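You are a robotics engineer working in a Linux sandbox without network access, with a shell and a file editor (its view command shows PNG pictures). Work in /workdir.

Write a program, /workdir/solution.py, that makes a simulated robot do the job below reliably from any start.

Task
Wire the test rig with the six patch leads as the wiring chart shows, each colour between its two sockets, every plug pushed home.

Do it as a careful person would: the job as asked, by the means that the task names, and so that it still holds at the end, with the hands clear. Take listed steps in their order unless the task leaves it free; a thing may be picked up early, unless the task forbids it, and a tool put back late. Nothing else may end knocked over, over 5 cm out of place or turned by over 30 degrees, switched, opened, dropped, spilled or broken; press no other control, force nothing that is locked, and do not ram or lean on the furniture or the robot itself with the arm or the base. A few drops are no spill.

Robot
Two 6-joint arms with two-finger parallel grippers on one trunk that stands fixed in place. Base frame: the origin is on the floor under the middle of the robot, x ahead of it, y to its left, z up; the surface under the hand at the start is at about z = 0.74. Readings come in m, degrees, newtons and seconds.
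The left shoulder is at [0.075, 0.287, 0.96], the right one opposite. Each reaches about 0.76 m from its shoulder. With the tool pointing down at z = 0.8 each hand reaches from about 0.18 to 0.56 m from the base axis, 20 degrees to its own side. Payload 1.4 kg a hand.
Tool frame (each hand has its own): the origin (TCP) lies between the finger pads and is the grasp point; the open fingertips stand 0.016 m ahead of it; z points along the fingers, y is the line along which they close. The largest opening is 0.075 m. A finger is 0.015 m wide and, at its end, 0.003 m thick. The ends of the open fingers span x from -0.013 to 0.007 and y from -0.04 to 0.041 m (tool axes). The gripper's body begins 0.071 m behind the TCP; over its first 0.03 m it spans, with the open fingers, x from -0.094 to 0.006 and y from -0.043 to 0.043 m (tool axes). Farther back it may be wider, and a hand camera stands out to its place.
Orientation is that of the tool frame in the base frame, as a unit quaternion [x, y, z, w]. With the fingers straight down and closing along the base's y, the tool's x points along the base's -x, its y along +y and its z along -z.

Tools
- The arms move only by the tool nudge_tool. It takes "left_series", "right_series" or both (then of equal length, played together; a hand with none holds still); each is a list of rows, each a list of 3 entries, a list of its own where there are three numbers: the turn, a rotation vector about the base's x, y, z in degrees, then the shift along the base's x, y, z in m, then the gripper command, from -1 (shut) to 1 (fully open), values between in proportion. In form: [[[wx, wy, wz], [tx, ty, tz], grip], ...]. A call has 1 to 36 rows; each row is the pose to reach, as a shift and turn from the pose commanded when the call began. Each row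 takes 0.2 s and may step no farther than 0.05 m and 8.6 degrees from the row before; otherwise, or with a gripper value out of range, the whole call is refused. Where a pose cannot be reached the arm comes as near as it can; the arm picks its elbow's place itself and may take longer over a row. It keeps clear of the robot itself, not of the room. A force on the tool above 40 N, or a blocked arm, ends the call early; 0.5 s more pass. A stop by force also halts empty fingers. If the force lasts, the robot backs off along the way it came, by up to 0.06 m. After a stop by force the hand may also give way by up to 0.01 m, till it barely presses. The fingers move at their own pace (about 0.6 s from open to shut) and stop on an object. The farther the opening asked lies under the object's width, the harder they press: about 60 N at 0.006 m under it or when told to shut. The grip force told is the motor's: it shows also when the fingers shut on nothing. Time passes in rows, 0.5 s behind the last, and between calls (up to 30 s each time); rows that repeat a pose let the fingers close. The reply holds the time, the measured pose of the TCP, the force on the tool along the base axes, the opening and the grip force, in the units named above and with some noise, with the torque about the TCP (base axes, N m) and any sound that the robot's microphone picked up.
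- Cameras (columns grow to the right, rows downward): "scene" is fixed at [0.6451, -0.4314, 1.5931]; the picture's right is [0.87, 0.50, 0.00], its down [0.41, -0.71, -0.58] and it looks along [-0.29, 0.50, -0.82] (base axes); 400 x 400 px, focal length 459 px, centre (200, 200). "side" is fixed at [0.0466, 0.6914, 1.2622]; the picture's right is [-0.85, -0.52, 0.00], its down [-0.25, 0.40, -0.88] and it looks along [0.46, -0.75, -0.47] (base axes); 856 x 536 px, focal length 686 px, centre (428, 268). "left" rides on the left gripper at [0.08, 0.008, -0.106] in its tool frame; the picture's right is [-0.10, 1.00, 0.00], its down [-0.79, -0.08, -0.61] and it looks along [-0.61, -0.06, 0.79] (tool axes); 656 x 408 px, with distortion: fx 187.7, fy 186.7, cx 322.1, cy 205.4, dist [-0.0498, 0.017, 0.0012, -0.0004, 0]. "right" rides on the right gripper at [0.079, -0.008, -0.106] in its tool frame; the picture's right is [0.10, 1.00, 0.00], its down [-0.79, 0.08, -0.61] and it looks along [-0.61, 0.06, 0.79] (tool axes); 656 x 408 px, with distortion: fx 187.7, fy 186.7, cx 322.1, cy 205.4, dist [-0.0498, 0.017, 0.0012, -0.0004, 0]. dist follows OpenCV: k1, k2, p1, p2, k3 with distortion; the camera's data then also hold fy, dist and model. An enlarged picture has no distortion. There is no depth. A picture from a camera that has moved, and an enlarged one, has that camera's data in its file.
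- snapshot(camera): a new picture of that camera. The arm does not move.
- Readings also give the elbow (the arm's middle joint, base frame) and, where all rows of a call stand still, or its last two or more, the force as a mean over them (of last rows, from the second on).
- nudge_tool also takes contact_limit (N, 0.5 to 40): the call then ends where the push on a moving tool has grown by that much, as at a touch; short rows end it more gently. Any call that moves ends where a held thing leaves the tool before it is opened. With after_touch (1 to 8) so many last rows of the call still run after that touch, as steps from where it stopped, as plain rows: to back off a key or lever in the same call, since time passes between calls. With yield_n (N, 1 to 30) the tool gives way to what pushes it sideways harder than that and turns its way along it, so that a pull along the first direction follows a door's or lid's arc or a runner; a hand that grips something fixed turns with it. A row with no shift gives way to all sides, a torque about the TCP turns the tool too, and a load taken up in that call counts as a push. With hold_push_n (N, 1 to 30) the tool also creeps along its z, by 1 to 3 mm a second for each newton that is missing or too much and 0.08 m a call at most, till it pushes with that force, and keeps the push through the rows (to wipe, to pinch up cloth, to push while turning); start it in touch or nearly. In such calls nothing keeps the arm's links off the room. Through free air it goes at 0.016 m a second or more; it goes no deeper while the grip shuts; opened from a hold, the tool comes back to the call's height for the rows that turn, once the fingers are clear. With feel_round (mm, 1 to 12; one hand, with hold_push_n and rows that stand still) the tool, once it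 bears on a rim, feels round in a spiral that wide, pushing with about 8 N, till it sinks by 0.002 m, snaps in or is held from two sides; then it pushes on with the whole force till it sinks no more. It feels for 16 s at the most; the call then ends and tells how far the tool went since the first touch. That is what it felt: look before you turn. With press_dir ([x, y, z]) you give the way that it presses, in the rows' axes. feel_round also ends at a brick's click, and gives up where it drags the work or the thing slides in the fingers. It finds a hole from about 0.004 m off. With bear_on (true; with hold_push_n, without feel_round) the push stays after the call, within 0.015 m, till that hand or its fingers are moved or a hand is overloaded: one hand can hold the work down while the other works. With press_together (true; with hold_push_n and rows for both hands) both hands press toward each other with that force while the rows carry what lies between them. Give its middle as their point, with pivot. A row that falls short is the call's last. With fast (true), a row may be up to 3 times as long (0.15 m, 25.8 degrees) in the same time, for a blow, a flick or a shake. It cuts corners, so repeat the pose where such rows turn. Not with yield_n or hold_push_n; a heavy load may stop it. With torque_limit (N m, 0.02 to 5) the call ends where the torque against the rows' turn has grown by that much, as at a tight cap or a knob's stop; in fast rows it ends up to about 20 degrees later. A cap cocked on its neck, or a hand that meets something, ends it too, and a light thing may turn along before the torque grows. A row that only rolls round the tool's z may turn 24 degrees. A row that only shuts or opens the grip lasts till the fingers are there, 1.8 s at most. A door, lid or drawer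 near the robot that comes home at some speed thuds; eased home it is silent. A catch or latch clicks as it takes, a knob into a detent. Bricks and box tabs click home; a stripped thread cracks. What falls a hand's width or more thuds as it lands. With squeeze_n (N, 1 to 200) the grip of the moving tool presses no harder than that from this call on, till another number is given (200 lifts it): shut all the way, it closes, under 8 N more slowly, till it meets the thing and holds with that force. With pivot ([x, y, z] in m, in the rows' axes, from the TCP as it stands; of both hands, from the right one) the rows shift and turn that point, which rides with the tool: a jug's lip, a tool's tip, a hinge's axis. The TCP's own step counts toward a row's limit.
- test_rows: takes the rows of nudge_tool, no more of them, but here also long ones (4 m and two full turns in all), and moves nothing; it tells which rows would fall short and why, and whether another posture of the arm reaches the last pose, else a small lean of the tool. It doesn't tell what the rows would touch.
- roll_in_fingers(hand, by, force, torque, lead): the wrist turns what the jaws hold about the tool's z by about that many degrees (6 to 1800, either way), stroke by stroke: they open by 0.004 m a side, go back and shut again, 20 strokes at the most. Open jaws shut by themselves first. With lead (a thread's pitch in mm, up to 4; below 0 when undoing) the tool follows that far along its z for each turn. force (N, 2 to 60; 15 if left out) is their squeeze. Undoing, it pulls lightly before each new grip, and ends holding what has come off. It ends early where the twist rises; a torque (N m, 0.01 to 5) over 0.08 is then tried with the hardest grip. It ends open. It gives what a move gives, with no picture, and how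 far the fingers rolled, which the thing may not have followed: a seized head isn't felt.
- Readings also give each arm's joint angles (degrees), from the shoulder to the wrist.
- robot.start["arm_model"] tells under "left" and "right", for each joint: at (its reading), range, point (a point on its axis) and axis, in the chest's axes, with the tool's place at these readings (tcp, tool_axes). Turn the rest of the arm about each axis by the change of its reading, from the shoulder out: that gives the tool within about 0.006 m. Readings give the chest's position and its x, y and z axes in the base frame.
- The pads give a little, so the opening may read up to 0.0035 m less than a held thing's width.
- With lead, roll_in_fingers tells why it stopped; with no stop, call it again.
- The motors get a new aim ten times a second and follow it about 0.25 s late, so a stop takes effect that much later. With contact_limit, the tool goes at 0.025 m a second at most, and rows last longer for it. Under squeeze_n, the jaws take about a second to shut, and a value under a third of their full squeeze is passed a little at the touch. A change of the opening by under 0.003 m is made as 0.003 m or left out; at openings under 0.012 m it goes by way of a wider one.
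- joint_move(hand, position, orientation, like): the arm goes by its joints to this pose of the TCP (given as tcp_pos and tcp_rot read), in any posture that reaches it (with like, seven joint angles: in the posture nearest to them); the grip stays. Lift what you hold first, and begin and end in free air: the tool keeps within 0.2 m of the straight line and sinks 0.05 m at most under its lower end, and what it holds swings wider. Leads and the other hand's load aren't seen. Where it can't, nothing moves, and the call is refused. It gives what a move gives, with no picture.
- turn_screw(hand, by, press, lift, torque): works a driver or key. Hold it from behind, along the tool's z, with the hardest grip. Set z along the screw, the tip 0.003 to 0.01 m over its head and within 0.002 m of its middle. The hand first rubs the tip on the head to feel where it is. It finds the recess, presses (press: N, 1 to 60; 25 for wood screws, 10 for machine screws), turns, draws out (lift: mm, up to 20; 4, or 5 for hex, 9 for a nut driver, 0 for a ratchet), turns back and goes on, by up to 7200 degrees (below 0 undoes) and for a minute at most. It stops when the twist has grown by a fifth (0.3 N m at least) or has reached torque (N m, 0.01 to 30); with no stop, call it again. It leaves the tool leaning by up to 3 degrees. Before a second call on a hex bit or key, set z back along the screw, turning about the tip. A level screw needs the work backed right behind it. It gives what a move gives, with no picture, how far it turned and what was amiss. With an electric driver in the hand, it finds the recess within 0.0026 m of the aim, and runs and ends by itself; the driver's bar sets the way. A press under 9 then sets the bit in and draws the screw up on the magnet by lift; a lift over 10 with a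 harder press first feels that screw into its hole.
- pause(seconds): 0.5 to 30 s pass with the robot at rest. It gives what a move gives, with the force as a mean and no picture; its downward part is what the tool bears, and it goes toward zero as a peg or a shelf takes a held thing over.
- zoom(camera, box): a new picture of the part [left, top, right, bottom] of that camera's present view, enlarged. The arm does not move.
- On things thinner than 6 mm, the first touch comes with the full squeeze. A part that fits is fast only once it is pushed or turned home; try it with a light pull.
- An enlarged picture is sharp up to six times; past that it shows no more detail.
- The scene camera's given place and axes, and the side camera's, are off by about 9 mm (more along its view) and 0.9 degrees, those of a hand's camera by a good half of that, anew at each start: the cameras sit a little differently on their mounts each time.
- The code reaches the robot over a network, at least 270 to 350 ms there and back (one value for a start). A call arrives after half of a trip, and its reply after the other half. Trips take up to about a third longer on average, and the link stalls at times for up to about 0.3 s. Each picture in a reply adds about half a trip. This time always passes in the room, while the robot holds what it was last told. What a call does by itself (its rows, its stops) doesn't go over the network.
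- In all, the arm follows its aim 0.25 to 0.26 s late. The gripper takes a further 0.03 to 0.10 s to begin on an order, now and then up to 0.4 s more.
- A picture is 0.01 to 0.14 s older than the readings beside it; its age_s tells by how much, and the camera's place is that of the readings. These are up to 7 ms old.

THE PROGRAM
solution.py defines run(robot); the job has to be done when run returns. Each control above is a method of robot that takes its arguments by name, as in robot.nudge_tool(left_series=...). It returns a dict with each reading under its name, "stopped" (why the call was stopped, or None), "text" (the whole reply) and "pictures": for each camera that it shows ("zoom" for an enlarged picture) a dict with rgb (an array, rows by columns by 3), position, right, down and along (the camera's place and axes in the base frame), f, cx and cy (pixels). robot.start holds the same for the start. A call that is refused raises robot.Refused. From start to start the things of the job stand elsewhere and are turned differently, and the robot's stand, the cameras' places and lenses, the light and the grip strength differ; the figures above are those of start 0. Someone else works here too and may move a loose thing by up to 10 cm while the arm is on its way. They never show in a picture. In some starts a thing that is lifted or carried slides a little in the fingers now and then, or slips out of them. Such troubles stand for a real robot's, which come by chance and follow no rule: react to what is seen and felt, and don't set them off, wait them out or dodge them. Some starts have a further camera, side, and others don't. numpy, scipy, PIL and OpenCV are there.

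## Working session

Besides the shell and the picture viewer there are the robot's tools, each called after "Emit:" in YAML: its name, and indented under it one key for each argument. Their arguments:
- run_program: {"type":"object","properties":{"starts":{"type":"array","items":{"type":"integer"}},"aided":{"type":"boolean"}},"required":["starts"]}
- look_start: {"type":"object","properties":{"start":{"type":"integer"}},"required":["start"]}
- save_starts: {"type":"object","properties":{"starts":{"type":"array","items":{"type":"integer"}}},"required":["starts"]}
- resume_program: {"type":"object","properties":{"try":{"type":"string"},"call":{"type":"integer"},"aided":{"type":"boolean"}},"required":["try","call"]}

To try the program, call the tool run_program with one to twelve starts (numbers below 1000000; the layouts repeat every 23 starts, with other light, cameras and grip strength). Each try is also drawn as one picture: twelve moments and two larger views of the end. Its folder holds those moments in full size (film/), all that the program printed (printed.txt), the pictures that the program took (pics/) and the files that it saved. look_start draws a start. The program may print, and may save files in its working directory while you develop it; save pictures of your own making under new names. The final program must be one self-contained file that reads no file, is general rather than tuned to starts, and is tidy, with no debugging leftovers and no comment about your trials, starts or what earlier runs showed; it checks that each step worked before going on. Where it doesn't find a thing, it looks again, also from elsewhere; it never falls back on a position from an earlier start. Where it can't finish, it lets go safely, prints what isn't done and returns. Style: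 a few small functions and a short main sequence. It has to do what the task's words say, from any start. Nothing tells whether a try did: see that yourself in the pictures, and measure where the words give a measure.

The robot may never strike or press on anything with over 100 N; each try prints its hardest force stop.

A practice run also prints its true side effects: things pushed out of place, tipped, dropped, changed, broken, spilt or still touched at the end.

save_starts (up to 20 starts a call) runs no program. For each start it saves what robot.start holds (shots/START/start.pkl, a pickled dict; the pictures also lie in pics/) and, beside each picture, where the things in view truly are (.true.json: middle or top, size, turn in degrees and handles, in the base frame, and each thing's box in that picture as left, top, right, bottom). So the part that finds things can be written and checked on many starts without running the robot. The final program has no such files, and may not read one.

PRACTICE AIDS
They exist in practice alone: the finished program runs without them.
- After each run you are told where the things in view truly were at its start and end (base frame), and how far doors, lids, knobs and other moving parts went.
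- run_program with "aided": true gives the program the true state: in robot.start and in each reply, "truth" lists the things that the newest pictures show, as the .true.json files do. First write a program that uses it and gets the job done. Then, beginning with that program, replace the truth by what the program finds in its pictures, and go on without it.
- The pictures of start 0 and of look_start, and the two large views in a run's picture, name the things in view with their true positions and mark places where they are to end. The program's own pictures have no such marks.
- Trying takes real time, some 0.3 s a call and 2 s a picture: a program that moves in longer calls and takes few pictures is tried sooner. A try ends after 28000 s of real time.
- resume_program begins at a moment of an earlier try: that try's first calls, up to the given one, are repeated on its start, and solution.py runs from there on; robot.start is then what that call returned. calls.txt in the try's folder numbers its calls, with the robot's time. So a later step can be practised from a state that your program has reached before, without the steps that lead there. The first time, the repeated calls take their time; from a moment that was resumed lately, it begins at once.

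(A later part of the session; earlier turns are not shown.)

Emit:
run_program:
  starts: [4600,4601,4603,4605,4608,4610,4611,4612,4614,4618,4620,4621]

```text
start 4600: the program ran to its end; ended at 1237 s after 576 calls; force stops 0; side effects: none; picture: runs/039_start4600/film.png
truly, at the start (base frame, m): red patch lead middle [0.254, -0.334, 0.742]; red plug middle [0.354, -0.287, 0.746], turned 124.0 degrees; red plug middle [0.335, -0.259, 0.746], turned 124.0 degrees; orange patch lead middle [0.279, 0.238, 0.742]; orange plug middle [0.39, 0.243, 0.746], turned 101.0 degrees; orange plug middle [0.383, 0.276, 0.746], turned 101.0 degrees; black patch lead middle [0.371, -0.047, 0.744]; black plug middle [0.353, 0.063, 0.746], turned -157.0 degrees; black plug middle [0.322, 0.049, 0.746], turned -157.0 degrees; yellow patch lead middle [0.298, -0.048, 0.742]; yellow plug middle [0.319, -0.157, 0.746], turned 20.0 degrees; yellow plug middle [0.351, -0.145, 0.746], turned 20.0 degrees; white patch lead middle [0.397, 0.208, 0.742]; white plug middle [0.501, 0.18, 0.746], turned 78.0 degrees; white plug middle [0.508, 0.214, 0.746], turned 78.0 degrees; blue patch lead middle [0.347, -0.213, 0.742]
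truly, at the end (base frame, m): red patch lead middle [0.511, 0.078, 0.83]; red plug middle [0.448, 0.118, 0.783], turned -96.0 degrees; red plug middle [0.512, 0.118, 0.783], turned -33.0 degrees; orange patch lead middle [0.502, 0.044, 0.831]; orange plug middle [0.448, 0.018, 0.784], turned 85.0 degrees; orange plug middle [0.448, 0.082, 0.783], turned 37.0 degrees; black patch lead middle [0.477, 0.012, 0.803]; black plug middle [0.512, 0.082, 0.783], turned 91.0 degrees; black plug middle [0.448, -0.021, 0.783], turned -98.0 degrees; yellow patch lead middle [0.526, -0.045, 0.796]; yellow plug middle [0.448, -0.06, 0.783], turned -37.0 degrees; yellow plug middle [0.512, -0.004, 0.783], turned 98.0 degrees; white patch lead middle [0.483, -0.076, 0.82]; white plug middle [0.448, -0.138, 0.783], turned -44.0 degrees; white plug middle [0.512, -0.09, 0.783], turned 88.0 degrees; blue patch lead middle [0.471, -0.085, 0.831]
All twelve plugs are home.

start 4601: the program ran to its end; ended at 1353 s after 641 calls; force stops 2, the hardest at 40 N; side effects: none; picture: runs/039_start4601/film.png
truly, at the start (base frame, m): red patch lead middle [0.48, -0.157, 0.742]; red plug middle [0.589, -0.166, 0.746], turned 91.0 degrees; red plug middle [0.588, -0.132, 0.746], turned 91.0 degrees; orange patch lead middle [0.534, 0.356, 0.742]; orange plug middle [0.644, 0.344, 0.746], turned 92.0 degrees; orange plug middle [0.643, 0.377, 0.746], turned 92.0 degrees; black patch lead middle [0.413, 0.111, 0.742]; black plug middle [0.399, 0.221, 0.746], turned -164.0 degrees; black plug middle [0.366, 0.212, 0.746], turned -164.0 degrees; yellow patch lead middle [0.363, 0.05, 0.742]; yellow plug middle [0.33, -0.056, 0.746], turned -9.0 degrees;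 yellow plug middle [0.363, -0.061, 0.746], turned -9.0 degrees; white patch lead middle [0.415, 0.306, 0.742]; white plug middle [0.525, 0.292, 0.746], turned 92.0 degrees; white plug middle [0.524, 0.326, 0.746], turned 92.0 degrees; blue patch lead middle [0.334, -0.092, 0.742]
truly, at the end (base frame, m): red patch lead middle [0.567, 0.23, 0.795]; red plug middle [0.562, 0.218, 0.783], turned 162.0 degrees; red plug middle [0.498, 0.218, 0.783], turned -80.0 degrees; orange patch lead middle [0.55, 0.141, 0.849]; orange plug middle [0.498, 0.118, 0.783], turned 91.0 degrees; orange plug middle [0.498, 0.182, 0.783], turned 56.0 degrees; black patch lead middle [0.574, 0.117, 0.811]; black plug middle [0.562, 0.182, 0.783], turned 100.0 degrees; black plug middle [0.498, 0.079, 0.783], turned -90.0 degrees; yellow patch lead middle [0.553, 0.09, 0.801]; yellow plug middle [0.498, 0.04, 0.783], turned 80.0 degrees; yellow plug middle [0.562, 0.096, 0.783], turned 45.0 degrees; white patch lead middle [0.567, -0.054, 0.846]; white plug middle [0.498, -0.038, 0.783], turned 82.0 degrees; white plug middle [0.562, 0.01, 0.783], turned 35.0 degrees; blue patch lead middle [0.558, 0.03, 0.85]
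All twelve plugs are home.

start 4603: the program ran to its end; ended at 1653 s after 778 calls; force stops 1, the hardest at 58 N; side effects: none; picture: runs/039_start4603/film.png
truly, at the start (base frame, m): red patch lead middle [0.359, -0.277, 0.742]; red plug middle [0.46, -0.303, 0.746], turned 71.0 degrees; red plug middle [0.471, -0.271, 0.746], turned 71.0 degrees; orange patch lead middle [0.42, 0.285, 0.742]; orange plug middle [0.528, 0.257, 0.746], turned 84.0 degrees; orange plug middle [0.531, 0.291, 0.746], turned 84.0 degrees; black patch lead middle [0.368, -0.059, 0.742]; black plug middle [0.346, 0.051, 0.746], turned -155.0 degrees; black plug middle [0.315, 0.036, 0.746], turned -155.0 degrees; yellow patch lead middle [0.227, 0.054, 0.742]; yellow plug middle [0.242, -0.056, 0.746], turned 17.0 degrees; yellow plug middle [0.275, -0.046, 0.746], turned 17.0 degrees; white patch lead middle [0.382, 0.184, 0.742]; white plug middle [0.492, 0.17, 0.746], turned 92.0 degrees; white plug middle [0.491, 0.204, 0.746], turned 92.0 degrees; blue patch lead middle [0.279, -0.25, 0.742]
truly, at the end (base frame, m): red patch lead middle [0.441, 0.095, 0.804]; red plug middle [0.512, 0.118, 0.783], turned -41.0 degrees; red plug middle [0.448, 0.118, 0.783], turned -78.0 degrees; orange patch lead middle [0.452, 0.033, 0.816]; orange plug middle [0.448, 0.018, 0.783], turned 82.0 degrees; orange plug middle [0.448, 0.082, 0.783], turned 34.0 degrees; black patch lead middle [0.466, 0.016, 0.806]; black plug middle [0.512, 0.082, 0.783], turned 91.0 degrees; black plug middle [0.448, -0.021, 0.783], turned -100.0 degrees; yellow patch lead middle [0.523, -0.033, 0.792]; yellow plug middle [0.512, -0.004, 0.783], turned -82.0 degrees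; yellow plug middle [0.448, -0.06, 0.783], turned -38.0 degrees; white patch lead middle [0.525, -0.13, 0.797]; white plug middle [0.512, -0.09, 0.783], turned -72.0 degrees; white plug middle [0.448, -0.138, 0.783], turned -48.0 degrees; blue patch lead middle [0.483, -0.08, 0.835]
red lead: the plug does not snap home
All twelve plugs are home.

start 4605: the program ran to its end; ended at 1457 s after 690 calls; force stops 0; side effects: none; picture: runs/039_start4605/film.png
truly, at the start (base frame, m): red patch lead middle [0.442, -0.323, 0.742]; red plug middle [0.546, -0.359, 0.746], turned 80.0 degrees; red plug middle [0.552, -0.325, 0.746], turned 80.0 degrees; orange patch lead middle [0.515, 0.232, 0.742]; orange plug middle [0.618, 0.192, 0.746], turned 78.0 degrees; orange plug middle [0.625, 0.225, 0.746], turned 78.0 degrees; black patch lead middle [0.413, -0.158, 0.742]; black plug middle [0.394, -0.048, 0.746], turned -160.0 degrees; black plug middle [0.362, -0.06, 0.746], turned -160.0 degrees; yellow patch lead middle [0.324, -0.095, 0.742]; yellow plug middle [0.296, -0.202, 0.746], turned -6.0 degrees; yellow plug middle [0.329, -0.205, 0.746], turned -6.0 degrees; white patch lead middle [0.411, 0.204, 0.742]; white plug middle [0.504, 0.144, 0.746], turned 66.0 degrees; white plug middle [0.518, 0.175, 0.746], turned 66.0 degrees; blue patch lead middle [0.313, -0.257, 0.742]
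truly, at the end (base frame, m): red patch lead middle [0.522, 0.046, 0.841]; red plug middle [0.562, 0.068, 0.783], turned -154.0 degrees; red plug middle [0.498, 0.068, 0.783], turned 104.0 degrees; orange patch lead middle [0.533, -0.022, 0.864]; orange plug middle [0.498, -0.032, 0.783], turned 83.0 degrees; orange plug middle [0.498, 0.032, 0.783], turned 38.0 degrees; black patch lead middle [0.575, -0.032, 0.812]; black plug middle [0.498, -0.071, 0.783], turned -107.0 degrees; black plug middle [0.562, 0.032, 0.783], turned -53.0 degrees; yellow patch lead middle [0.575, -0.098, 0.797]; yellow plug middle [0.498, -0.11, 0.783], turned -47.0 degrees; yellow plug middle [0.562, -0.054, 0.783], turned 71.0 degrees; white patch lead middle [0.574, -0.186, 0.803]; white plug middle [0.498, -0.188, 0.783], turned -57.0 degrees; white plug middle [0.562, -0.14, 0.783], turned 122.0 degrees; blue patch lead middle [0.568, -0.137, 0.811]
blue lead: the helping hand does not get to the plug
All twelve plugs are home.

start 4608: the program ran to its end; ended at 1766 s after 907 calls; force stops 0; side effects: rig red b on the floor; picture: runs/039_start4608/film.png
truly, at the start (base frame, m): red patch lead middle [0.507, -0.205, 0.747]; red plug middle [0.602, -0.261, 0.746], turned 74.0 degrees; red plug middle [0.611, -0.228, 0.746], turned 74.0 degrees; orange patch lead middle [0.488, 0.321, 0.742]; orange plug middle [0.597, 0.302, 0.746], turned 89.0 degrees; orange plug middle [0.598, 0.336, 0.746], turned 89.0 degrees; black patch lead middle [0.42, 0.007, 0.742]; black plug middle [0.397, 0.117, 0.746], turned -152.0 degrees; black plug middle [0.367, 0.101, 0.746], turned -152.0 degrees; yellow patch lead middle [0.345, 0.023, 0.742]; yellow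 plug middle [0.304, -0.074, 0.746], turned -26.0 degrees; yellow plug middle [0.334, -0.088, 0.746], turned -26.0 degrees; white patch lead middle [0.451, 0.265, 0.742]; white plug middle [0.555, 0.228, 0.746], turned 79.0 degrees; white plug middle [0.561, 0.261, 0.746], turned 79.0 degrees; blue patch lead middle [0.426, -0.212, 0.742]
truly, at the end (base frame, m): red patch lead middle [0.159, -0.13, 0.042]; red plug middle [0.033, -0.156, 0.052], turned -66.0 degrees; red plug middle [0.121, -0.231, 0.007], turned -29.0 degrees; orange patch lead middle [0.467, 0.088, 0.855]; orange plug middle [0.498, 0.068, 0.783], turned 84.0 degrees; orange plug middle [0.498, 0.132, 0.783], turned -42.0 degrees; black patch lead middle [0.52, 0.068, 0.807]; black plug middle [0.562, 0.132, 0.783], turned 137.0 degrees; black plug middle [0.498, 0.029, 0.783], turned -97.0 degrees; yellow patch lead middle [0.553, 0.022, 0.81]; yellow plug middle [0.498, -0.01, 0.783], turned 84.0 degrees; yellow plug middle [0.562, 0.046, 0.783], turned 38.0 degrees; white patch lead middle [0.522, -0.025, 0.813]; white plug middle [0.498, -0.088, 0.783], turned -46.0 degrees; white plug middle [0.562, -0.04, 0.783], turned 89.0 degrees; blue patch lead middle [0.504, -0.066, 0.822]
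blue lead: no loose plug lies within reach
red lead: no loose plug lies within reach
red lead: no loose plug lies within reach
red lead: no loose plug lies within reach
red lead: no loose plug lies within reach
red lead: no loose plug lies within reach
red lead: no loose plug lies within reach
red lead: no loose plug lies within reach
red lead: no loose plug lies within reach
red lead: no loose plug lies within reach
red lead: no loose plug lies within reach
red lead: no loose plug lies within reach
red lead: no loose plug lies within reach
red lead: no loose plug lies within reach
red lead: no loose plug lies within reach
red lead: no loose plug lies within reach
red lead: no loose plug lies within reach
Not done, no plug is home in: supply +, ammeter in

start 4610: the program ran to its end; ended at 1295 s after 604 calls; force stops 0; side effects: none; picture: runs/039_start4610/film.png
truly, at the start (base frame, m): red patch lead middle [0.434, -0.213, 0.742]; red plug middle [0.54, -0.243, 0.746], turned 83.0 degrees; red plug middle [0.544, -0.209, 0.746], turned 84.0 degrees; orange patch lead middle [0.335, 0.343, 0.742]; orange plug middle [0.434, 0.294, 0.746], turned 73.0 degrees; orange plug middle [0.445, 0.326, 0.746], turned 73.0 degrees; black patch lead middle [0.344, -0.08, 0.744]; black plug middle [0.37, 0.027, 0.746], turned 175.0 degrees; black plug middle [0.336, 0.03, 0.746], turned 175.0 degrees; yellow patch lead middle [0.327, 0.018, 0.742]; yellow plug middle [0.258, -0.068, 0.746], turned -30.0 degrees; yellow plug middle [0.288, -0.085, 0.746], turned -30.0 degrees; white patch lead middle [0.239, 0.19, 0.742]; white plug middle [0.349, 0.18, 0.746], turned 94.0 degrees; white plug middle [0.347, 0.214, 0.746], turned 94.0 degrees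; blue patch lead middle [0.361, -0.162, 0.743]
truly, at the end (base frame, m): red patch lead middle [0.511, 0.127, 0.804]; red plug middle [0.448, 0.168, 0.783], turned -106.0 degrees; red plug middle [0.512, 0.168, 0.783], turned -6.0 degrees; orange patch lead middle [0.417, 0.101, 0.794]; orange plug middle [0.448, 0.068, 0.783], turned 83.0 degrees; orange plug middle [0.448, 0.132, 0.783], turned -44.0 degrees; black patch lead middle [0.527, 0.072, 0.809]; black plug middle [0.448, 0.029, 0.783], turned -98.0 degrees; black plug middle [0.512, 0.132, 0.783], turned -44.0 degrees; yellow patch lead middle [0.516, 0.018, 0.812]; yellow plug middle [0.448, -0.01, 0.783], turned 72.0 degrees; yellow plug middle [0.512, 0.046, 0.783], turned -7.0 degrees; white patch lead middle [0.484, -0.039, 0.803]; white plug middle [0.512, -0.04, 0.783], turned -143.0 degrees; white plug middle [0.448, -0.088, 0.783], turned 72.0 degrees; blue patch lead middle [0.469, -0.035, 0.822]
red lead: the fingers missed the plug
All twelve plugs are home.

start 4611: the program ran to its end; ended at 1315 s after 638 calls; force stops 0; side effects: none; picture: runs/039_start4611/film.png
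truly, at the start (base frame, m): red patch lead middle [0.389, -0.345, 0.742]; red plug middle [0.491, -0.304, 0.746], turned 121.0 degrees; red plug middle [0.474, -0.274, 0.746], turned 121.0 degrees; orange patch lead middle [0.503, 0.213, 0.742]; orange plug middle [0.61, 0.241, 0.746], turned 113.0 degrees; orange plug middle [0.597, 0.272, 0.746], turned 113.0 degrees; black patch lead middle [0.42, -0.069, 0.742]; black plug middle [0.407, 0.042, 0.746], turned -160.0 degrees; black plug middle [0.375, 0.031, 0.746], turned -160.0 degrees; yellow patch lead middle [0.362, 0.066, 0.742]; yellow plug middle [0.311, -0.029, 0.746], turned -25.0 degrees; yellow plug middle [0.342, -0.044, 0.746], turned -25.0 degrees; white patch lead middle [0.399, 0.198, 0.744]; white plug middle [0.507, 0.173, 0.746], turned 87.0 degrees; white plug middle [0.509, 0.208, 0.746], turned 85.0 degrees; blue patch lead middle [0.408, -0.212, 0.742]
truly, at the end (base frame, m): red patch lead middle [0.573, 0.122, 0.795]; red plug middle [0.562, 0.118, 0.783], turned 131.0 degrees; red plug middle [0.498, 0.118, 0.783], turned -80.0 degrees; orange patch lead middle [0.546, 0.037, 0.855]; orange plug middle [0.498, 0.018, 0.783], turned 91.0 degrees; orange plug middle [0.498, 0.082, 0.783], turned 45.0 degrees; black patch lead middle [0.517, 0.015, 0.807]; black plug middle [0.562, 0.082, 0.783], turned 136.0 degrees; black plug middle [0.498, -0.021, 0.783], turned -100.0 degrees; yellow patch lead middle [0.567, -0.064, 0.811]; yellow plug middle [0.498, -0.06, 0.783], turned -98.0 degrees; yellow plug middle [0.562, -0.004, 0.783], turned -55.0 degrees; white patch lead middle [0.574, -0.136, 0.799]; white plug middle [0.498, -0.138, 0.783], turned -50.0 degrees; white plug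 middle [0.562, -0.09, 0.783], turned 91.0 degrees; blue patch lead middle [0.572, -0.08, 0.835]
black lead: the hand does not get to the plug
All twelve plugs are home.

start 4612: the program ran to its end; ended at 1730 s after 845 calls; force stops 0; side effects: none; picture: runs/039_start4612/film.png
truly, at the start (base frame, m): red patch lead middle [0.371, -0.367, 0.742]; red plug middle [0.48, -0.35, 0.746], turned 108.0 degrees; red plug middle [0.47, -0.318, 0.746], turned 108.0 degrees; orange patch lead middle [0.448, 0.224, 0.742]; orange plug middle [0.538, 0.159, 0.746], turned 63.0 degrees; orange plug middle [0.553, 0.189, 0.746], turned 63.0 degrees; black patch lead middle [0.268, -0.043, 0.742]; black plug middle [0.298, 0.058, 0.746], turned 162.0 degrees; black plug middle [0.266, 0.069, 0.746], turned 162.0 degrees; yellow patch lead middle [0.217, -0.02, 0.742]; yellow plug middle [0.213, -0.131, 0.746], turned 7.0 degrees; yellow plug middle [0.246, -0.127, 0.746], turned 7.0 degrees; white patch lead middle [0.338, 0.115, 0.742]; white plug middle [0.443, 0.15, 0.746], turned 117.0 degrees; white plug middle [0.428, 0.18, 0.746], turned 117.0 degrees; blue patch lead middle [0.307, -0.236, 0.742]
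truly, at the end (base frame, m): red patch lead middle [0.453, 0.054, 0.809]; red plug middle [0.462, 0.068, 0.783], turned 169.0 degrees; red plug middle [0.398, 0.068, 0.783], turned 163.0 degrees; orange patch lead middle [0.429, 0.034, 0.805]; orange plug middle [0.398, 0.032, 0.783], turned -152.0 degrees; orange plug middle [0.398, -0.032, 0.783], turned 84.0 degrees; black patch lead middle [0.474, -0.037, 0.824]; black plug middle [0.398, -0.071, 0.783], turned -96.0 degrees; black plug middle [0.462, 0.032, 0.783], turned -55.0 degrees; yellow patch lead middle [0.476, -0.085, 0.797]; yellow plug middle [0.462, -0.054, 0.783], turned -81.0 degrees; yellow plug middle [0.398, -0.11, 0.783], turned -36.0 degrees; white patch lead middle [0.419, -0.134, 0.831]; white plug middle [0.398, -0.188, 0.783], turned 123.0 degrees; white plug middle [0.462, -0.14, 0.783], turned -1.0 degrees; blue patch lead middle [0.397, -0.015, 0.78]
blue lead: no loose plug lies within reach
blue lead: no loose plug lies within reach
blue lead: no loose plug lies within reach
blue lead: no loose plug lies within reach
blue lead: no loose plug lies within reach
blue lead: no loose plug lies within reach
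blue lead: no loose plug lies within reach
blue lead: no loose plug lies within reach
blue lead: no loose plug lies within reach
blue lead: no loose plug lies within reach
blue lead: no loose plug lies within reach
blue lead: no loose plug lies within reach
blue lead: no loose plug lies within reach
blue lead: no loose plug lies within reach
blue lead: no loose plug lies within reach
blue lead: no loose plug lies within reach
Not done, no plug is home in: speaker right, right

start 4614: the program ran to its end; ended at 1301 s after 626 calls; force stops 2, the hardest at 48 N; side effects: none; picture: runs/039_start4614/film.png
truly, at the start (base frame, m): red patch lead middle [0.312, -0.241, 0.744]; red plug middle [0.402, -0.301, 0.746], turned 68.0 degrees; red plug middle [0.42, -0.272, 0.746], turned 65.0 degrees; orange patch lead middle [0.41, 0.269, 0.742]; orange plug middle [0.516, 0.238, 0.746], turned 82.0 degrees; orange plug middle [0.521, 0.271, 0.746], turned 82.0 degrees; black patch lead middle [0.31, 0.026, 0.766]; black plug middle [0.308, 0.121, 0.746], turned -160.0 degrees; black plug middle [0.275, 0.109, 0.746], turned -160.0 degrees; yellow patch lead middle [0.308, -0.046, 0.742]; yellow plug middle [0.291, -0.156, 0.746], turned 0.0 degrees; yellow plug middle [0.325, -0.156, 0.746], turned 0.0 degrees; white patch lead middle [0.444, 0.175, 0.742]; white plug middle [0.554, 0.16, 0.746], turned 91.0 degrees; white plug middle [0.553, 0.194, 0.746], turned 91.0 degrees; blue patch lead middle [0.296, -0.197, 0.745]
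truly, at the end (base frame, m): red patch lead middle [0.458, 0.151, 0.8]; red plug middle [0.462, 0.118, 0.783], turned 74.0 degrees; red plug middle [0.398, 0.118, 0.783], turned -77.0 degrees; orange patch lead middle [0.457, 0.041, 0.825]; orange plug middle [0.398, 0.018, 0.783], turned 83.0 degrees; orange plug middle [0.398, 0.082, 0.783], turned -7.0 degrees; black patch lead middle [0.442, 0.062, 0.8]; black plug middle [0.462, 0.082, 0.783], turned -87.0 degrees; black plug middle [0.398, -0.021, 0.783], turned -52.0 degrees; yellow patch lead middle [0.475, -0.039, 0.797]; yellow plug middle [0.398, -0.06, 0.783], turned -37.0 degrees; yellow plug middle [0.462, -0.004, 0.783], turned 98.0 degrees; white patch lead middle [0.439, -0.077, 0.825]; white plug middle [0.398, -0.138, 0.783], turned -46.0 degrees; white plug middle [0.462, -0.09, 0.783], turned -2.0 degrees; blue patch lead middle [0.417, -0.086, 0.825]
black lead: the fingers missed the plug
All twelve plugs are home.

start 4618: the program ran to its end; ended at 1457 s after 690 calls; force stops 0; side effects: none; picture: runs/039_start4618/film.png
truly, at the start (base frame, m): red patch lead middle [0.293, -0.298, 0.742]; red plug middle [0.402, -0.317, 0.746], turned 89.0 degrees; red plug middle [0.403, -0.283, 0.746], turned 89.0 degrees; orange patch lead middle [0.497, 0.293, 0.742]; orange plug middle [0.601, 0.255, 0.746], turned 79.0 degrees; orange plug middle [0.608, 0.288, 0.746], turned 79.0 degrees; black patch lead middle [0.372, -0.07, 0.742]; black plug middle [0.36, 0.041, 0.746], turned -160.0 degrees; black plug middle [0.328, 0.03, 0.746], turned -160.0 degrees; yellow patch lead middle [0.27, -0.033, 0.742]; yellow plug middle [0.245, -0.141, 0.746], turned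 -4.0 degrees; yellow plug middle [0.279, -0.144, 0.746], turned -4.0 degrees; white patch lead middle [0.322, 0.194, 0.742]; white plug middle [0.433, 0.186, 0.746], turned 95.0 degrees; white plug middle [0.43, 0.22, 0.746], turned 95.0 degrees; blue patch lead middle [0.37, -0.205, 0.742]
truly, at the end (base frame, m): red patch lead middle [0.498, 0.18, 0.784]; red plug middle [0.512, 0.118, 0.783], turned 121.0 degrees; red plug middle [0.419, 0.117, 0.782], turned 122.0 degrees; orange patch lead middle [0.422, 0.067, 0.797]; orange plug middle [0.448, 0.082, 0.783], turned -143.0 degrees; orange plug middle [0.448, 0.018, 0.783], turned 91.0 degrees; black patch lead middle [0.47, 0.014, 0.807]; black plug middle [0.512, 0.082, 0.783], turned 90.0 degrees; black plug middle [0.448, -0.021, 0.783], turned -98.0 degrees; yellow patch lead middle [0.525, -0.041, 0.796]; yellow plug middle [0.448, -0.06, 0.783], turned -38.0 degrees; yellow plug middle [0.512, -0.004, 0.783], turned 97.0 degrees; white patch lead middle [0.464, -0.082, 0.819]; white plug middle [0.448, -0.138, 0.783], turned 132.0 degrees; white plug middle [0.512, -0.09, 0.783], turned 41.0 degrees; blue patch lead middle [0.486, -0.136, 0.799]
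orange lead: the hand does not get to the plug
All twelve plugs are home.

start 4620: the program ran to its end; ended at 1265 s after 616 calls; force stops 1, the hardest at 40 N; side effects: none; picture: runs/039_start4620/film.png
truly, at the start (base frame, m): red patch lead middle [0.489, -0.334, 0.742]; red plug middle [0.597, -0.354, 0.746], turned 89.0 degrees; red plug middle [0.598, -0.32, 0.746], turned 89.0 degrees; orange patch lead middle [0.429, 0.226, 0.742]; orange plug middle [0.536, 0.196, 0.746], turned 83.0 degrees; orange plug middle [0.54, 0.229, 0.746], turned 83.0 degrees; black patch lead middle [0.414, -0.147, 0.742]; black plug middle [0.403, -0.037, 0.746], turned -166.0 degrees; black plug middle [0.37, -0.045, 0.746], turned -166.0 degrees; yellow patch lead middle [0.329, -0.003, 0.743]; yellow plug middle [0.305, -0.11, 0.746], turned -3.0 degrees; yellow plug middle [0.339, -0.114, 0.746], turned -3.0 degrees; white patch lead middle [0.354, 0.077, 0.743]; white plug middle [0.452, 0.127, 0.746], turned 128.0 degrees; white plug middle [0.433, 0.155, 0.746], turned 124.0 degrees; blue patch lead middle [0.354, -0.232, 0.742]
truly, at the end (base frame, m): red patch lead middle [0.53, 0.018, 0.84]; red plug middle [0.562, 0.068, 0.783], turned 151.0 degrees; red plug middle [0.498, 0.068, 0.783], turned -78.0 degrees; orange patch lead middle [0.532, -0.023, 0.84]; orange plug middle [0.498, -0.032, 0.783], turned 84.0 degrees; orange plug middle [0.498, 0.032, 0.783], turned 83.0 degrees; black patch lead middle [0.576, -0.033, 0.813]; black plug middle [0.498, -0.071, 0.783], turned -107.0 degrees; black plug middle [0.562, 0.032, 0.783], turned -52.0 degrees; yellow patch lead middle [0.575, -0.085, 0.795]; yellow plug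 middle [0.562, -0.054, 0.783], turned -94.0 degrees; yellow plug middle [0.498, -0.11, 0.783], turned -47.0 degrees; white patch lead middle [0.509, -0.144, 0.814]; white plug middle [0.562, -0.14, 0.783], turned 169.0 degrees; white plug middle [0.498, -0.188, 0.783], turned 121.0 degrees; blue patch lead middle [0.562, -0.133, 0.845]
blue lead: no loose plug lies within reach
All twelve plugs are home.

start 4621: the program ran to its end; ended at 1260 s after 605 calls; force stops 0; side effects: none; picture: runs/039_start4621/film.png
truly, at the start (base frame, m): red patch lead middle [0.33, -0.292, 0.742]; red plug middle [0.437, -0.317, 0.746], turned 86.0 degrees; red plug middle [0.44, -0.283, 0.746], turned 86.0 degrees; orange patch lead middle [0.454, 0.249, 0.742]; orange plug middle [0.561, 0.219, 0.746], turned 86.0 degrees; orange plug middle [0.564, 0.253, 0.746], turned 86.0 degrees; black patch lead middle [0.35, -0.026, 0.742]; black plug middle [0.368, 0.083, 0.746], turned 180.0 degrees; black plug middle [0.334, 0.083, 0.746], turned 180.0 degrees; yellow patch lead middle [0.297, -0.03, 0.742]; yellow plug middle [0.269, -0.137, 0.746], turned -6.0 degrees; yellow plug middle [0.302, -0.141, 0.746], turned -6.0 degrees; white patch lead middle [0.369, 0.151, 0.742]; white plug middle [0.473, 0.189, 0.746], turned 119.0 degrees; white plug middle [0.456, 0.218, 0.746], turned 119.0 degrees; blue patch lead middle [0.302, -0.181, 0.742]
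truly, at the end (base frame, m): red patch lead middle [0.485, 0.145, 0.799]; red plug middle [0.448, 0.118, 0.783], turned 105.0 degrees; red plug middle [0.512, 0.118, 0.783], turned 58.0 degrees; orange patch lead middle [0.471, 0.077, 0.8]; orange plug middle [0.448, 0.018, 0.783], turned 84.0 degrees; orange plug middle [0.448, 0.082, 0.783], turned 38.0 degrees; black patch lead middle [0.528, 0.013, 0.807]; black plug middle [0.448, -0.021, 0.783], turned -97.0 degrees; black plug middle [0.512, 0.082, 0.783], turned -68.0 degrees; yellow patch lead middle [0.525, -0.041, 0.797]; yellow plug middle [0.448, -0.06, 0.783], turned -36.0 degrees; yellow plug middle [0.512, -0.004, 0.783], turned 99.0 degrees; white patch lead middle [0.524, -0.133, 0.809]; white plug middle [0.448, -0.138, 0.783], turned -46.0 degrees; white plug middle [0.512, -0.09, 0.783], turned 95.0 degrees; blue patch lead middle [0.473, -0.083, 0.824]
All twelve plugs are home.
```

```bash
cd /workdir; cat dev/mont.py; ls runs/039_start4618/ runs/039_start4618/film; ls runs/039_start4618/pics | wc -l; ls runs/039_start4618/pics | tail -5; tail -5 runs/039_start4618/calls.txt | cut -c1-220
```

```text
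import sys,cv2,numpy as np
out=sys.argv[1]; cols=int(sys.argv[2]); sc=float(sys.argv[3]); fs=sys.argv[4:]
ims=[cv2.imread(f) for f in fs]
ims=[cv2.resize(i,None,fx=sc,fy=sc,interpolation=cv2.INTER_AREA if sc<1 else cv2.INTER_CUBIC) for i in ims]
h=max(i.shape[0] for i in ims); w=max(i.shape[1] for i in ims)
rows=-(-len(ims)//cols); M=np.zeros((rows*h,cols*w,3),np.uint8)
for k,(i,f) in enumerate(zip(ims,fs)):
    i=i.copy(); cv2.putText(i,f.split('/')[-1][:-4],(4,14),0,0.45,(0,255,255),1)
    M[k//cols*h:k//cols*h+i.shape[0],k%cols*w:k%cols*w+i.shape[1]]=i
cv2.imwrite(out,M)
runs/039_start4618/:
calls.txt
film
film.png
pics
printed.txt
solution.py

runs/039_start4618/film:
00_0s.png
01_39s.png
02_105s.png
03_159s.png
04_225s.png
05_322s.png
06_506s.png
07_695s.png
08_859s.png
09_1007s.png
10_1244s.png
11_1457s.png
292
737_zoom.png
739_zoom.json
739_zoom.png
747_zoom.json
747_zoom.png
684 1449.1 s nudge_tool
685 1450.5 s nudge_tool
686 1450.9 s zoom
687 1453.1 s nudge_tool
688 1456.8 s nudge_tool
```

View /workdir/runs/039_start4618/film.png

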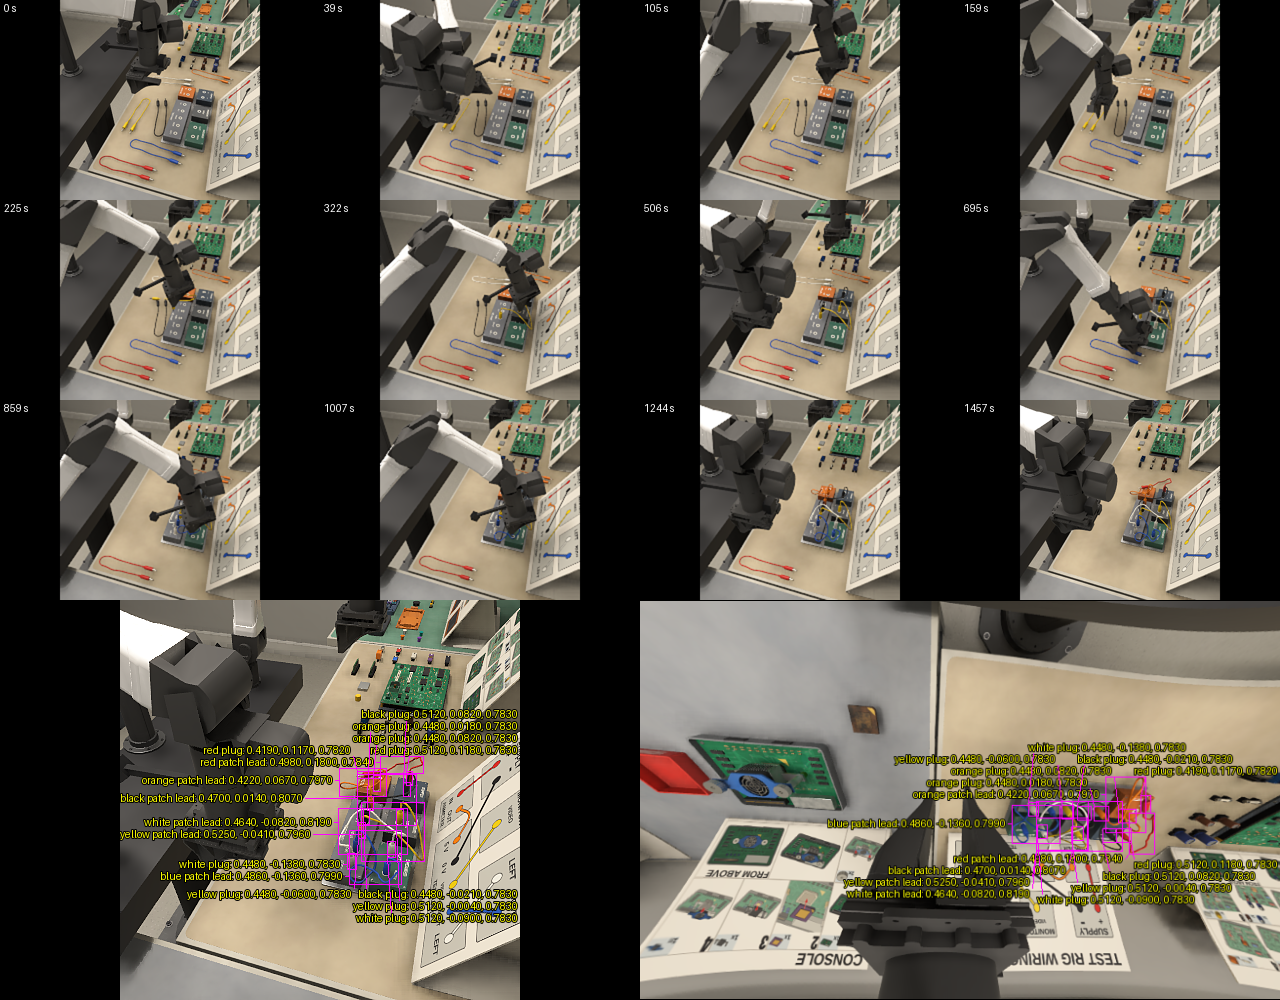

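```bash
cd /workdir; P=runs/039_start4618/pics; python3 dev/mont.py v/a.png 4 0.5 $(ls $P/*.png | tail -20); grep -c . runs/039_start4618/calls.txt; tail -95 runs/039_start4618/calls.txt | awk '{printf "%s:%s%s ", $1,$2,substr($4,1,1)}'
```

```text
688
594:1259.2n 595:1260.7n 596:1264.6n 597:1266.5n 598:1268.6n 599:1272.1n 600:1274.0n 601:1275.5n 602:1277.1n 603:1282.0n 604:1284.6n 605:1285.0z 606:1292.8n 607:1293.2z 608:1296.6n 609:1297.0z 610:1299.6n 611:1301.3n 612:1302.8n 613:1304.3n 614:1307.1n 615:1309.2n 616:1314.3n 617:1317.5n 618:1317.8z 619:1318.3z 620:1320.8n 621:1322.1n 622:1323.4n 623:1324.8n 624:1326.3n 625:1329.2n 626:1330.5n 627:1331.8n 628:1333.0n 629:1334.5n 630:1336.0n 631:1337.4n 632:1340.8n 633:1343.1n 634:1345.4n 635:1347.6n 636:1353.1n 637:1353.5z 638:1355.3n 639:1355.7z 640:1357.5n 641:1359.8n 642:1362.0n 643:1364.4n 644:1366.2n 645:1369.1n 646:1371.4n 647:1371.7z 648:1373.7n 649:1376.6n 650:1377.0z 651:1380.8n 652:1381.2z 653:1385.1n 654:1385.5z 655:1388.1n 656:1389.7n 657:1391.2n 658:1392.9n 659:1401.2n 660:1404.3n 661:1404.7z 662:1405.2z 663:1407.7n 664:1409.1n 665:1410.8n 666:1412.2n 667:1415.2n 668:1416.4n 669:1417.7n 670:1419.0n 671:1420.5n 672:1421.8n 673:1423.3n 674:1426.2n 675:1432.5n 676:1432.9z 677:1434.9n 678:1435.4z 679:1437.3n 680:1439.5n 681:1441.8n 682:1444.1n 683:1446.0n 684:1449.1n 685:1450.5n 686:1450.9z 687:1453.1n 688:1456.8n 
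```

View /workdir/v/a.png

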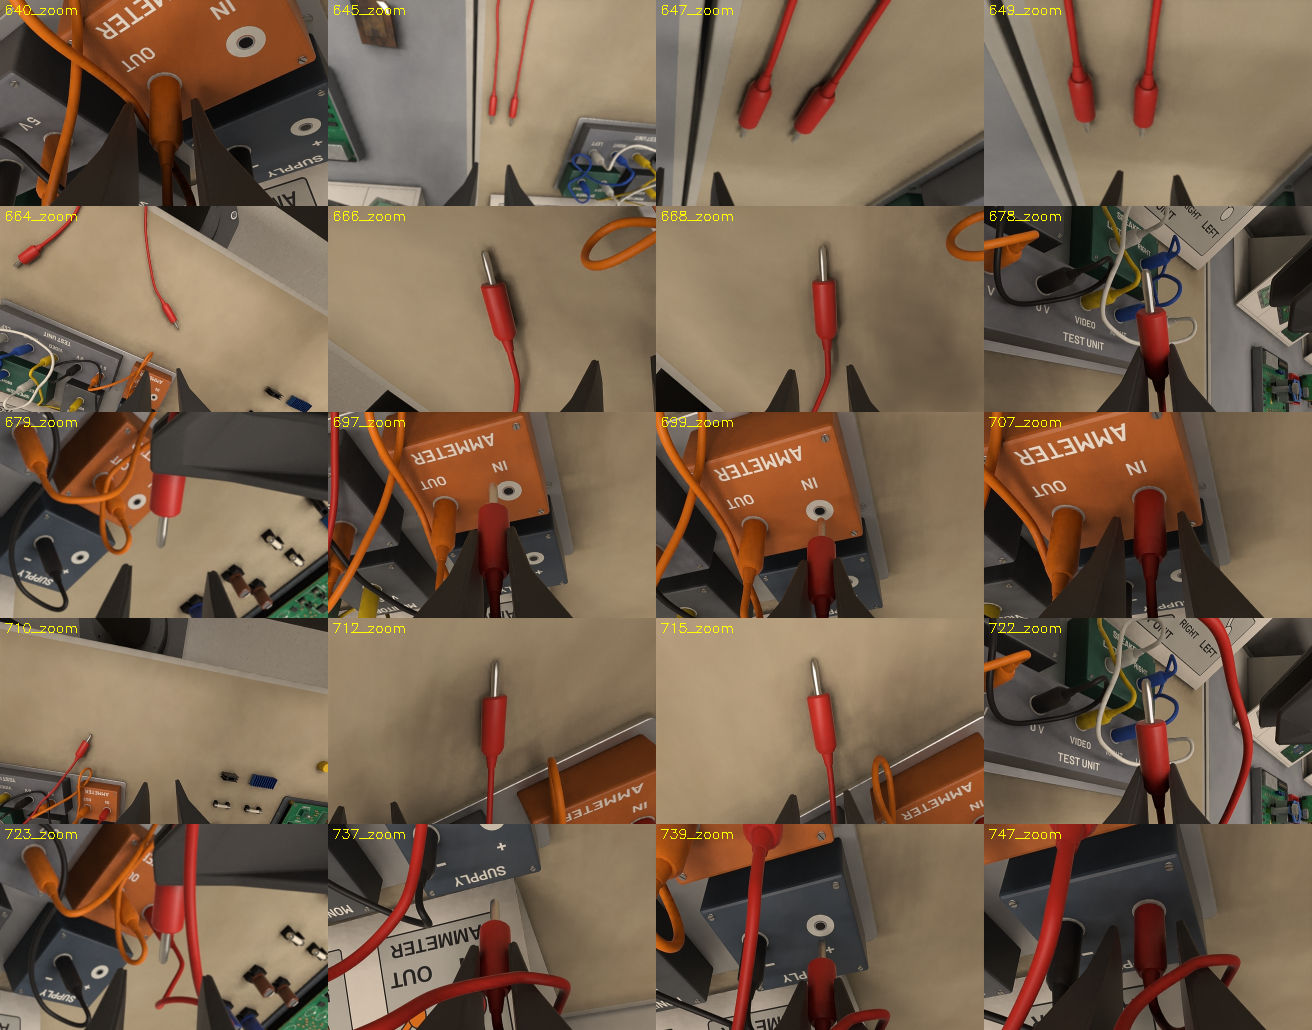

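```bash
cd /workdir; cat > dev/picts.py <<'E'
import sys,glob,json,numpy as np
d=sys.argv[1]; calls=[l.split() for l in open(d+'/calls.txt') if l[0].isdigit()]; z=[c for c in calls if c[3]=='zoom']
ps=sorted(glob.glob(d+'/pics/*_zoom.png'),key=lambda p:int(p.split('/')[-1].split('_')[0]))
assert len(z)==len(ps),(len(z),len(ps))
lo,hi=float(sys.argv[2]),float(sys.argv[3])
sel=[(c,p) for c,p in zip(z,ps) if lo<=float(c[1])<=hi]
if len(sys.argv)>4: print(' '.join(f"{p.split('/')[-1].split('_')[0]}:c{c[0]}@{float(c[1]):.0f}" for c,p in sel))
else: print(' '.join(p for c,p in sel))
E
ls runs/039_start4608/film runs/039_start4612/film | tr '\n' ' '; python3 dev/mont.py v/a.png 6 0.53 runs/039_start4608/film/*.png runs/039_start4612/film/*.png; python3 -c "
import cv2; print(cv2.imread('/workdir/v/a.png').shape)"
```

```text
runs/039_start4608/film: 00_0s.png 01_56s.png 02_106s.png 03_191s.png 04_302s.png 05_420s.png 06_643s.png 07_839s.png 08_1035s.png 09_1277s.png 10_1494s.png 11_1766s.png  runs/039_start4612/film: 00_0s.png 01_60s.png 02_112s.png 03_188s.png 04_273s.png 05_424s.png 06_587s.png 07_851s.png 08_998s.png 09_1231s.png 10_1438s.png 11_1730s.png (848, 2034, 3)
```

View /workdir/v/a.png

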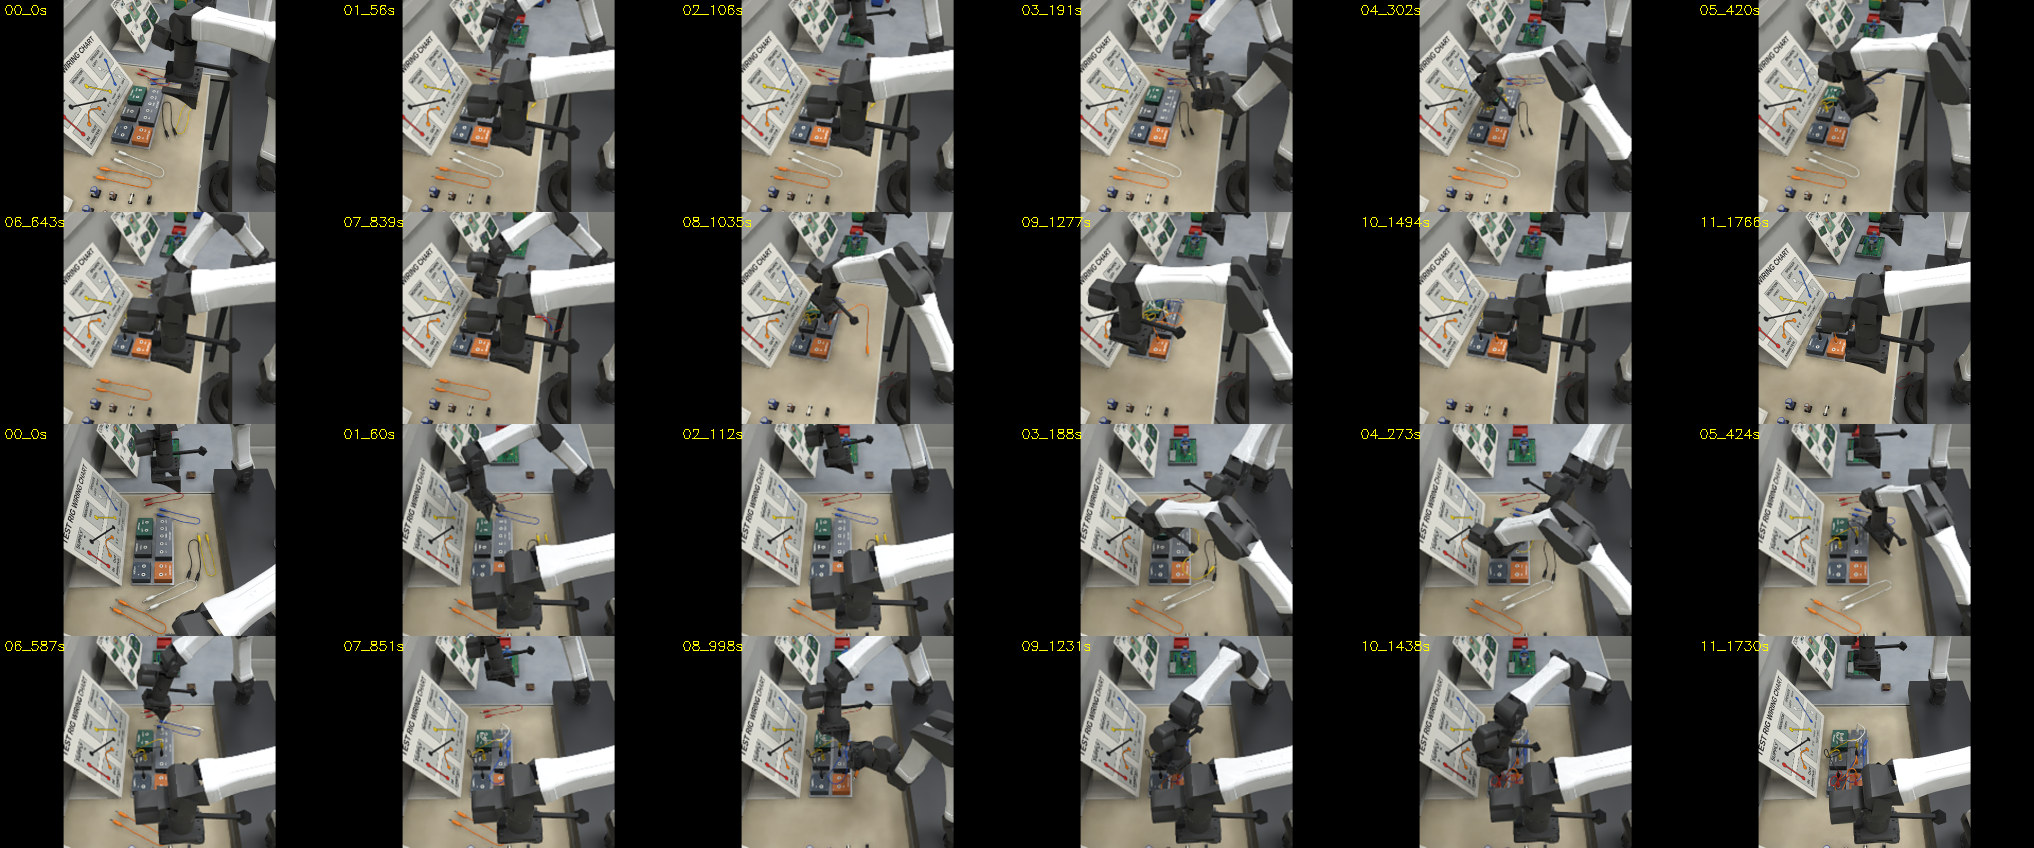

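```bash
cd /workdir; python3 dev/picts.py runs/039_start4608 700 930 x; python3 dev/mont.py v/a.png 5 0.45 $(python3 dev/picts.py runs/039_start4608 700 930 | tr ' ' '\n' | head -30)
```

```text
376:c331@700 378:c333@704 380:c335@708 382:c337@710 392:c346@730 393:c347@731 411:c364@765 413:c366@767 418:c371@782 420:c373@784 436:c388@814 439:c391@819 441:c393@822 443:c395@826 466:c417@868 468:c419@870 477:c427@886 480:c430@892 482:c432@895 484:c434@897 494:c444@920 495:c445@921
```

View /workdir/v/a.png

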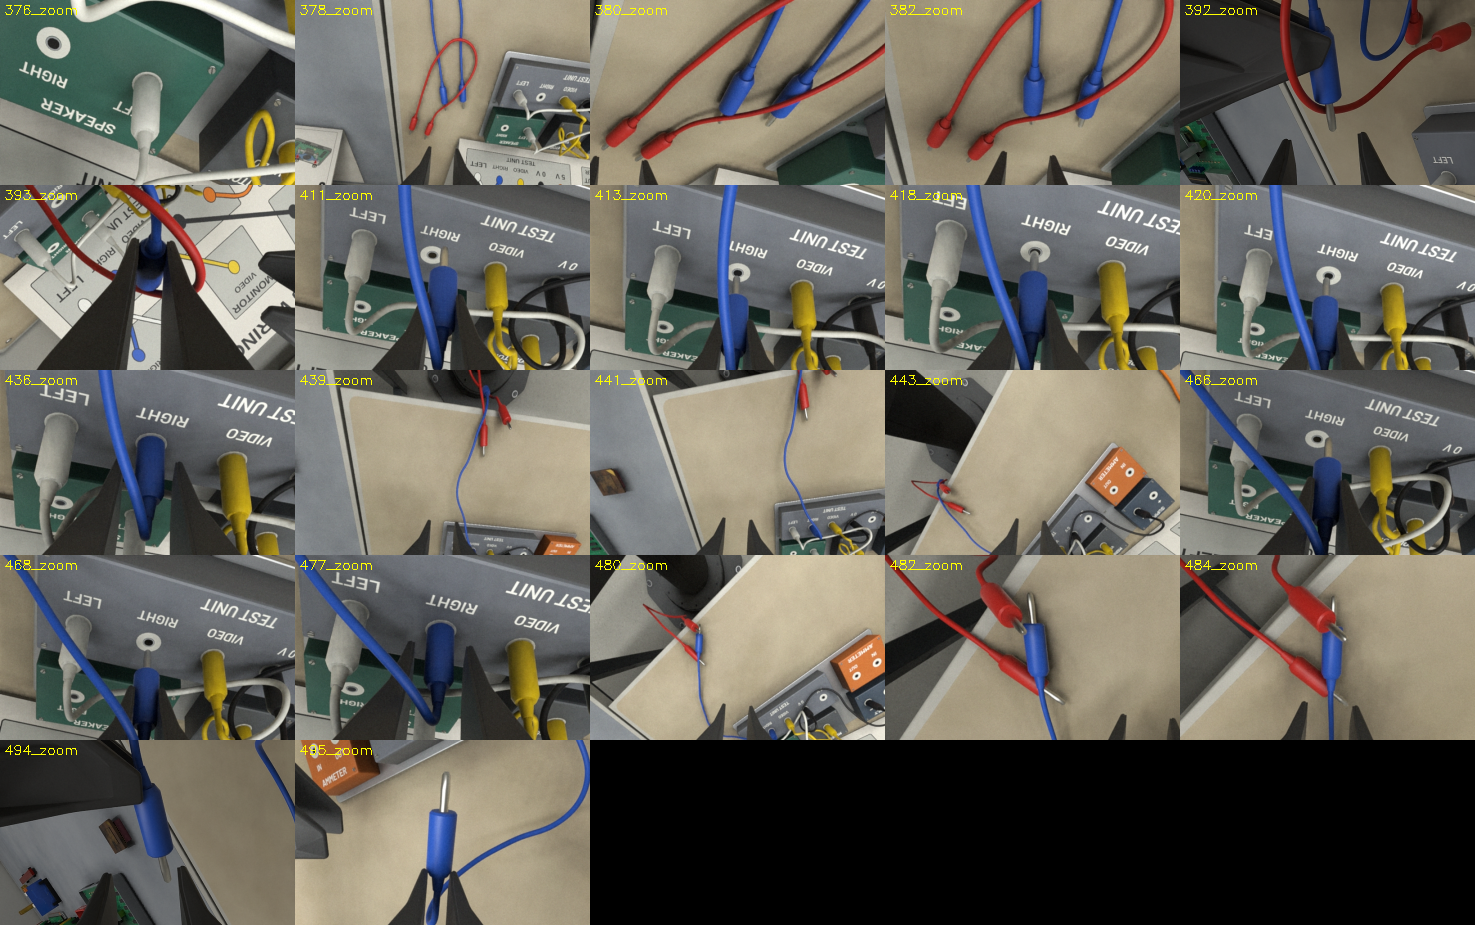

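```bash
cd /workdir; python3 dev/picts.py runs/039_start4612 640 860 x; python3 dev/mont.py v/a.png 5 0.45 $(python3 dev/picts.py runs/039_start4612 640 860 | tr ' ' '\n' | head -25)
```

```text
337:c294@644 339:c296@647 348:c304@662 351:c307@668 353:c309@671 355:c311@675 357:c313@679 359:c315@683 363:c318@690 365:c320@693 372:c327@704 374:c329@708 376:c331@711 378:c333@716 380:c335@720 384:c338@726 386:c340@729 393:c347@740 395:c349@743 397:c351@747 399:c353@751 401:c355@755 404:c358@762 407:c360@765 414:c367@776 416:c369@779 418:c371@783 420:c373@787 422:c375@791 425:c378@798 427:c380@801 435:c387@812 437:c389@815 439:c391@819 441:c393@823 443:c395@827 446:c398@834 448:c400@837 455:c407@848 458:c409@851 460:c411@855 462:c413@859
```

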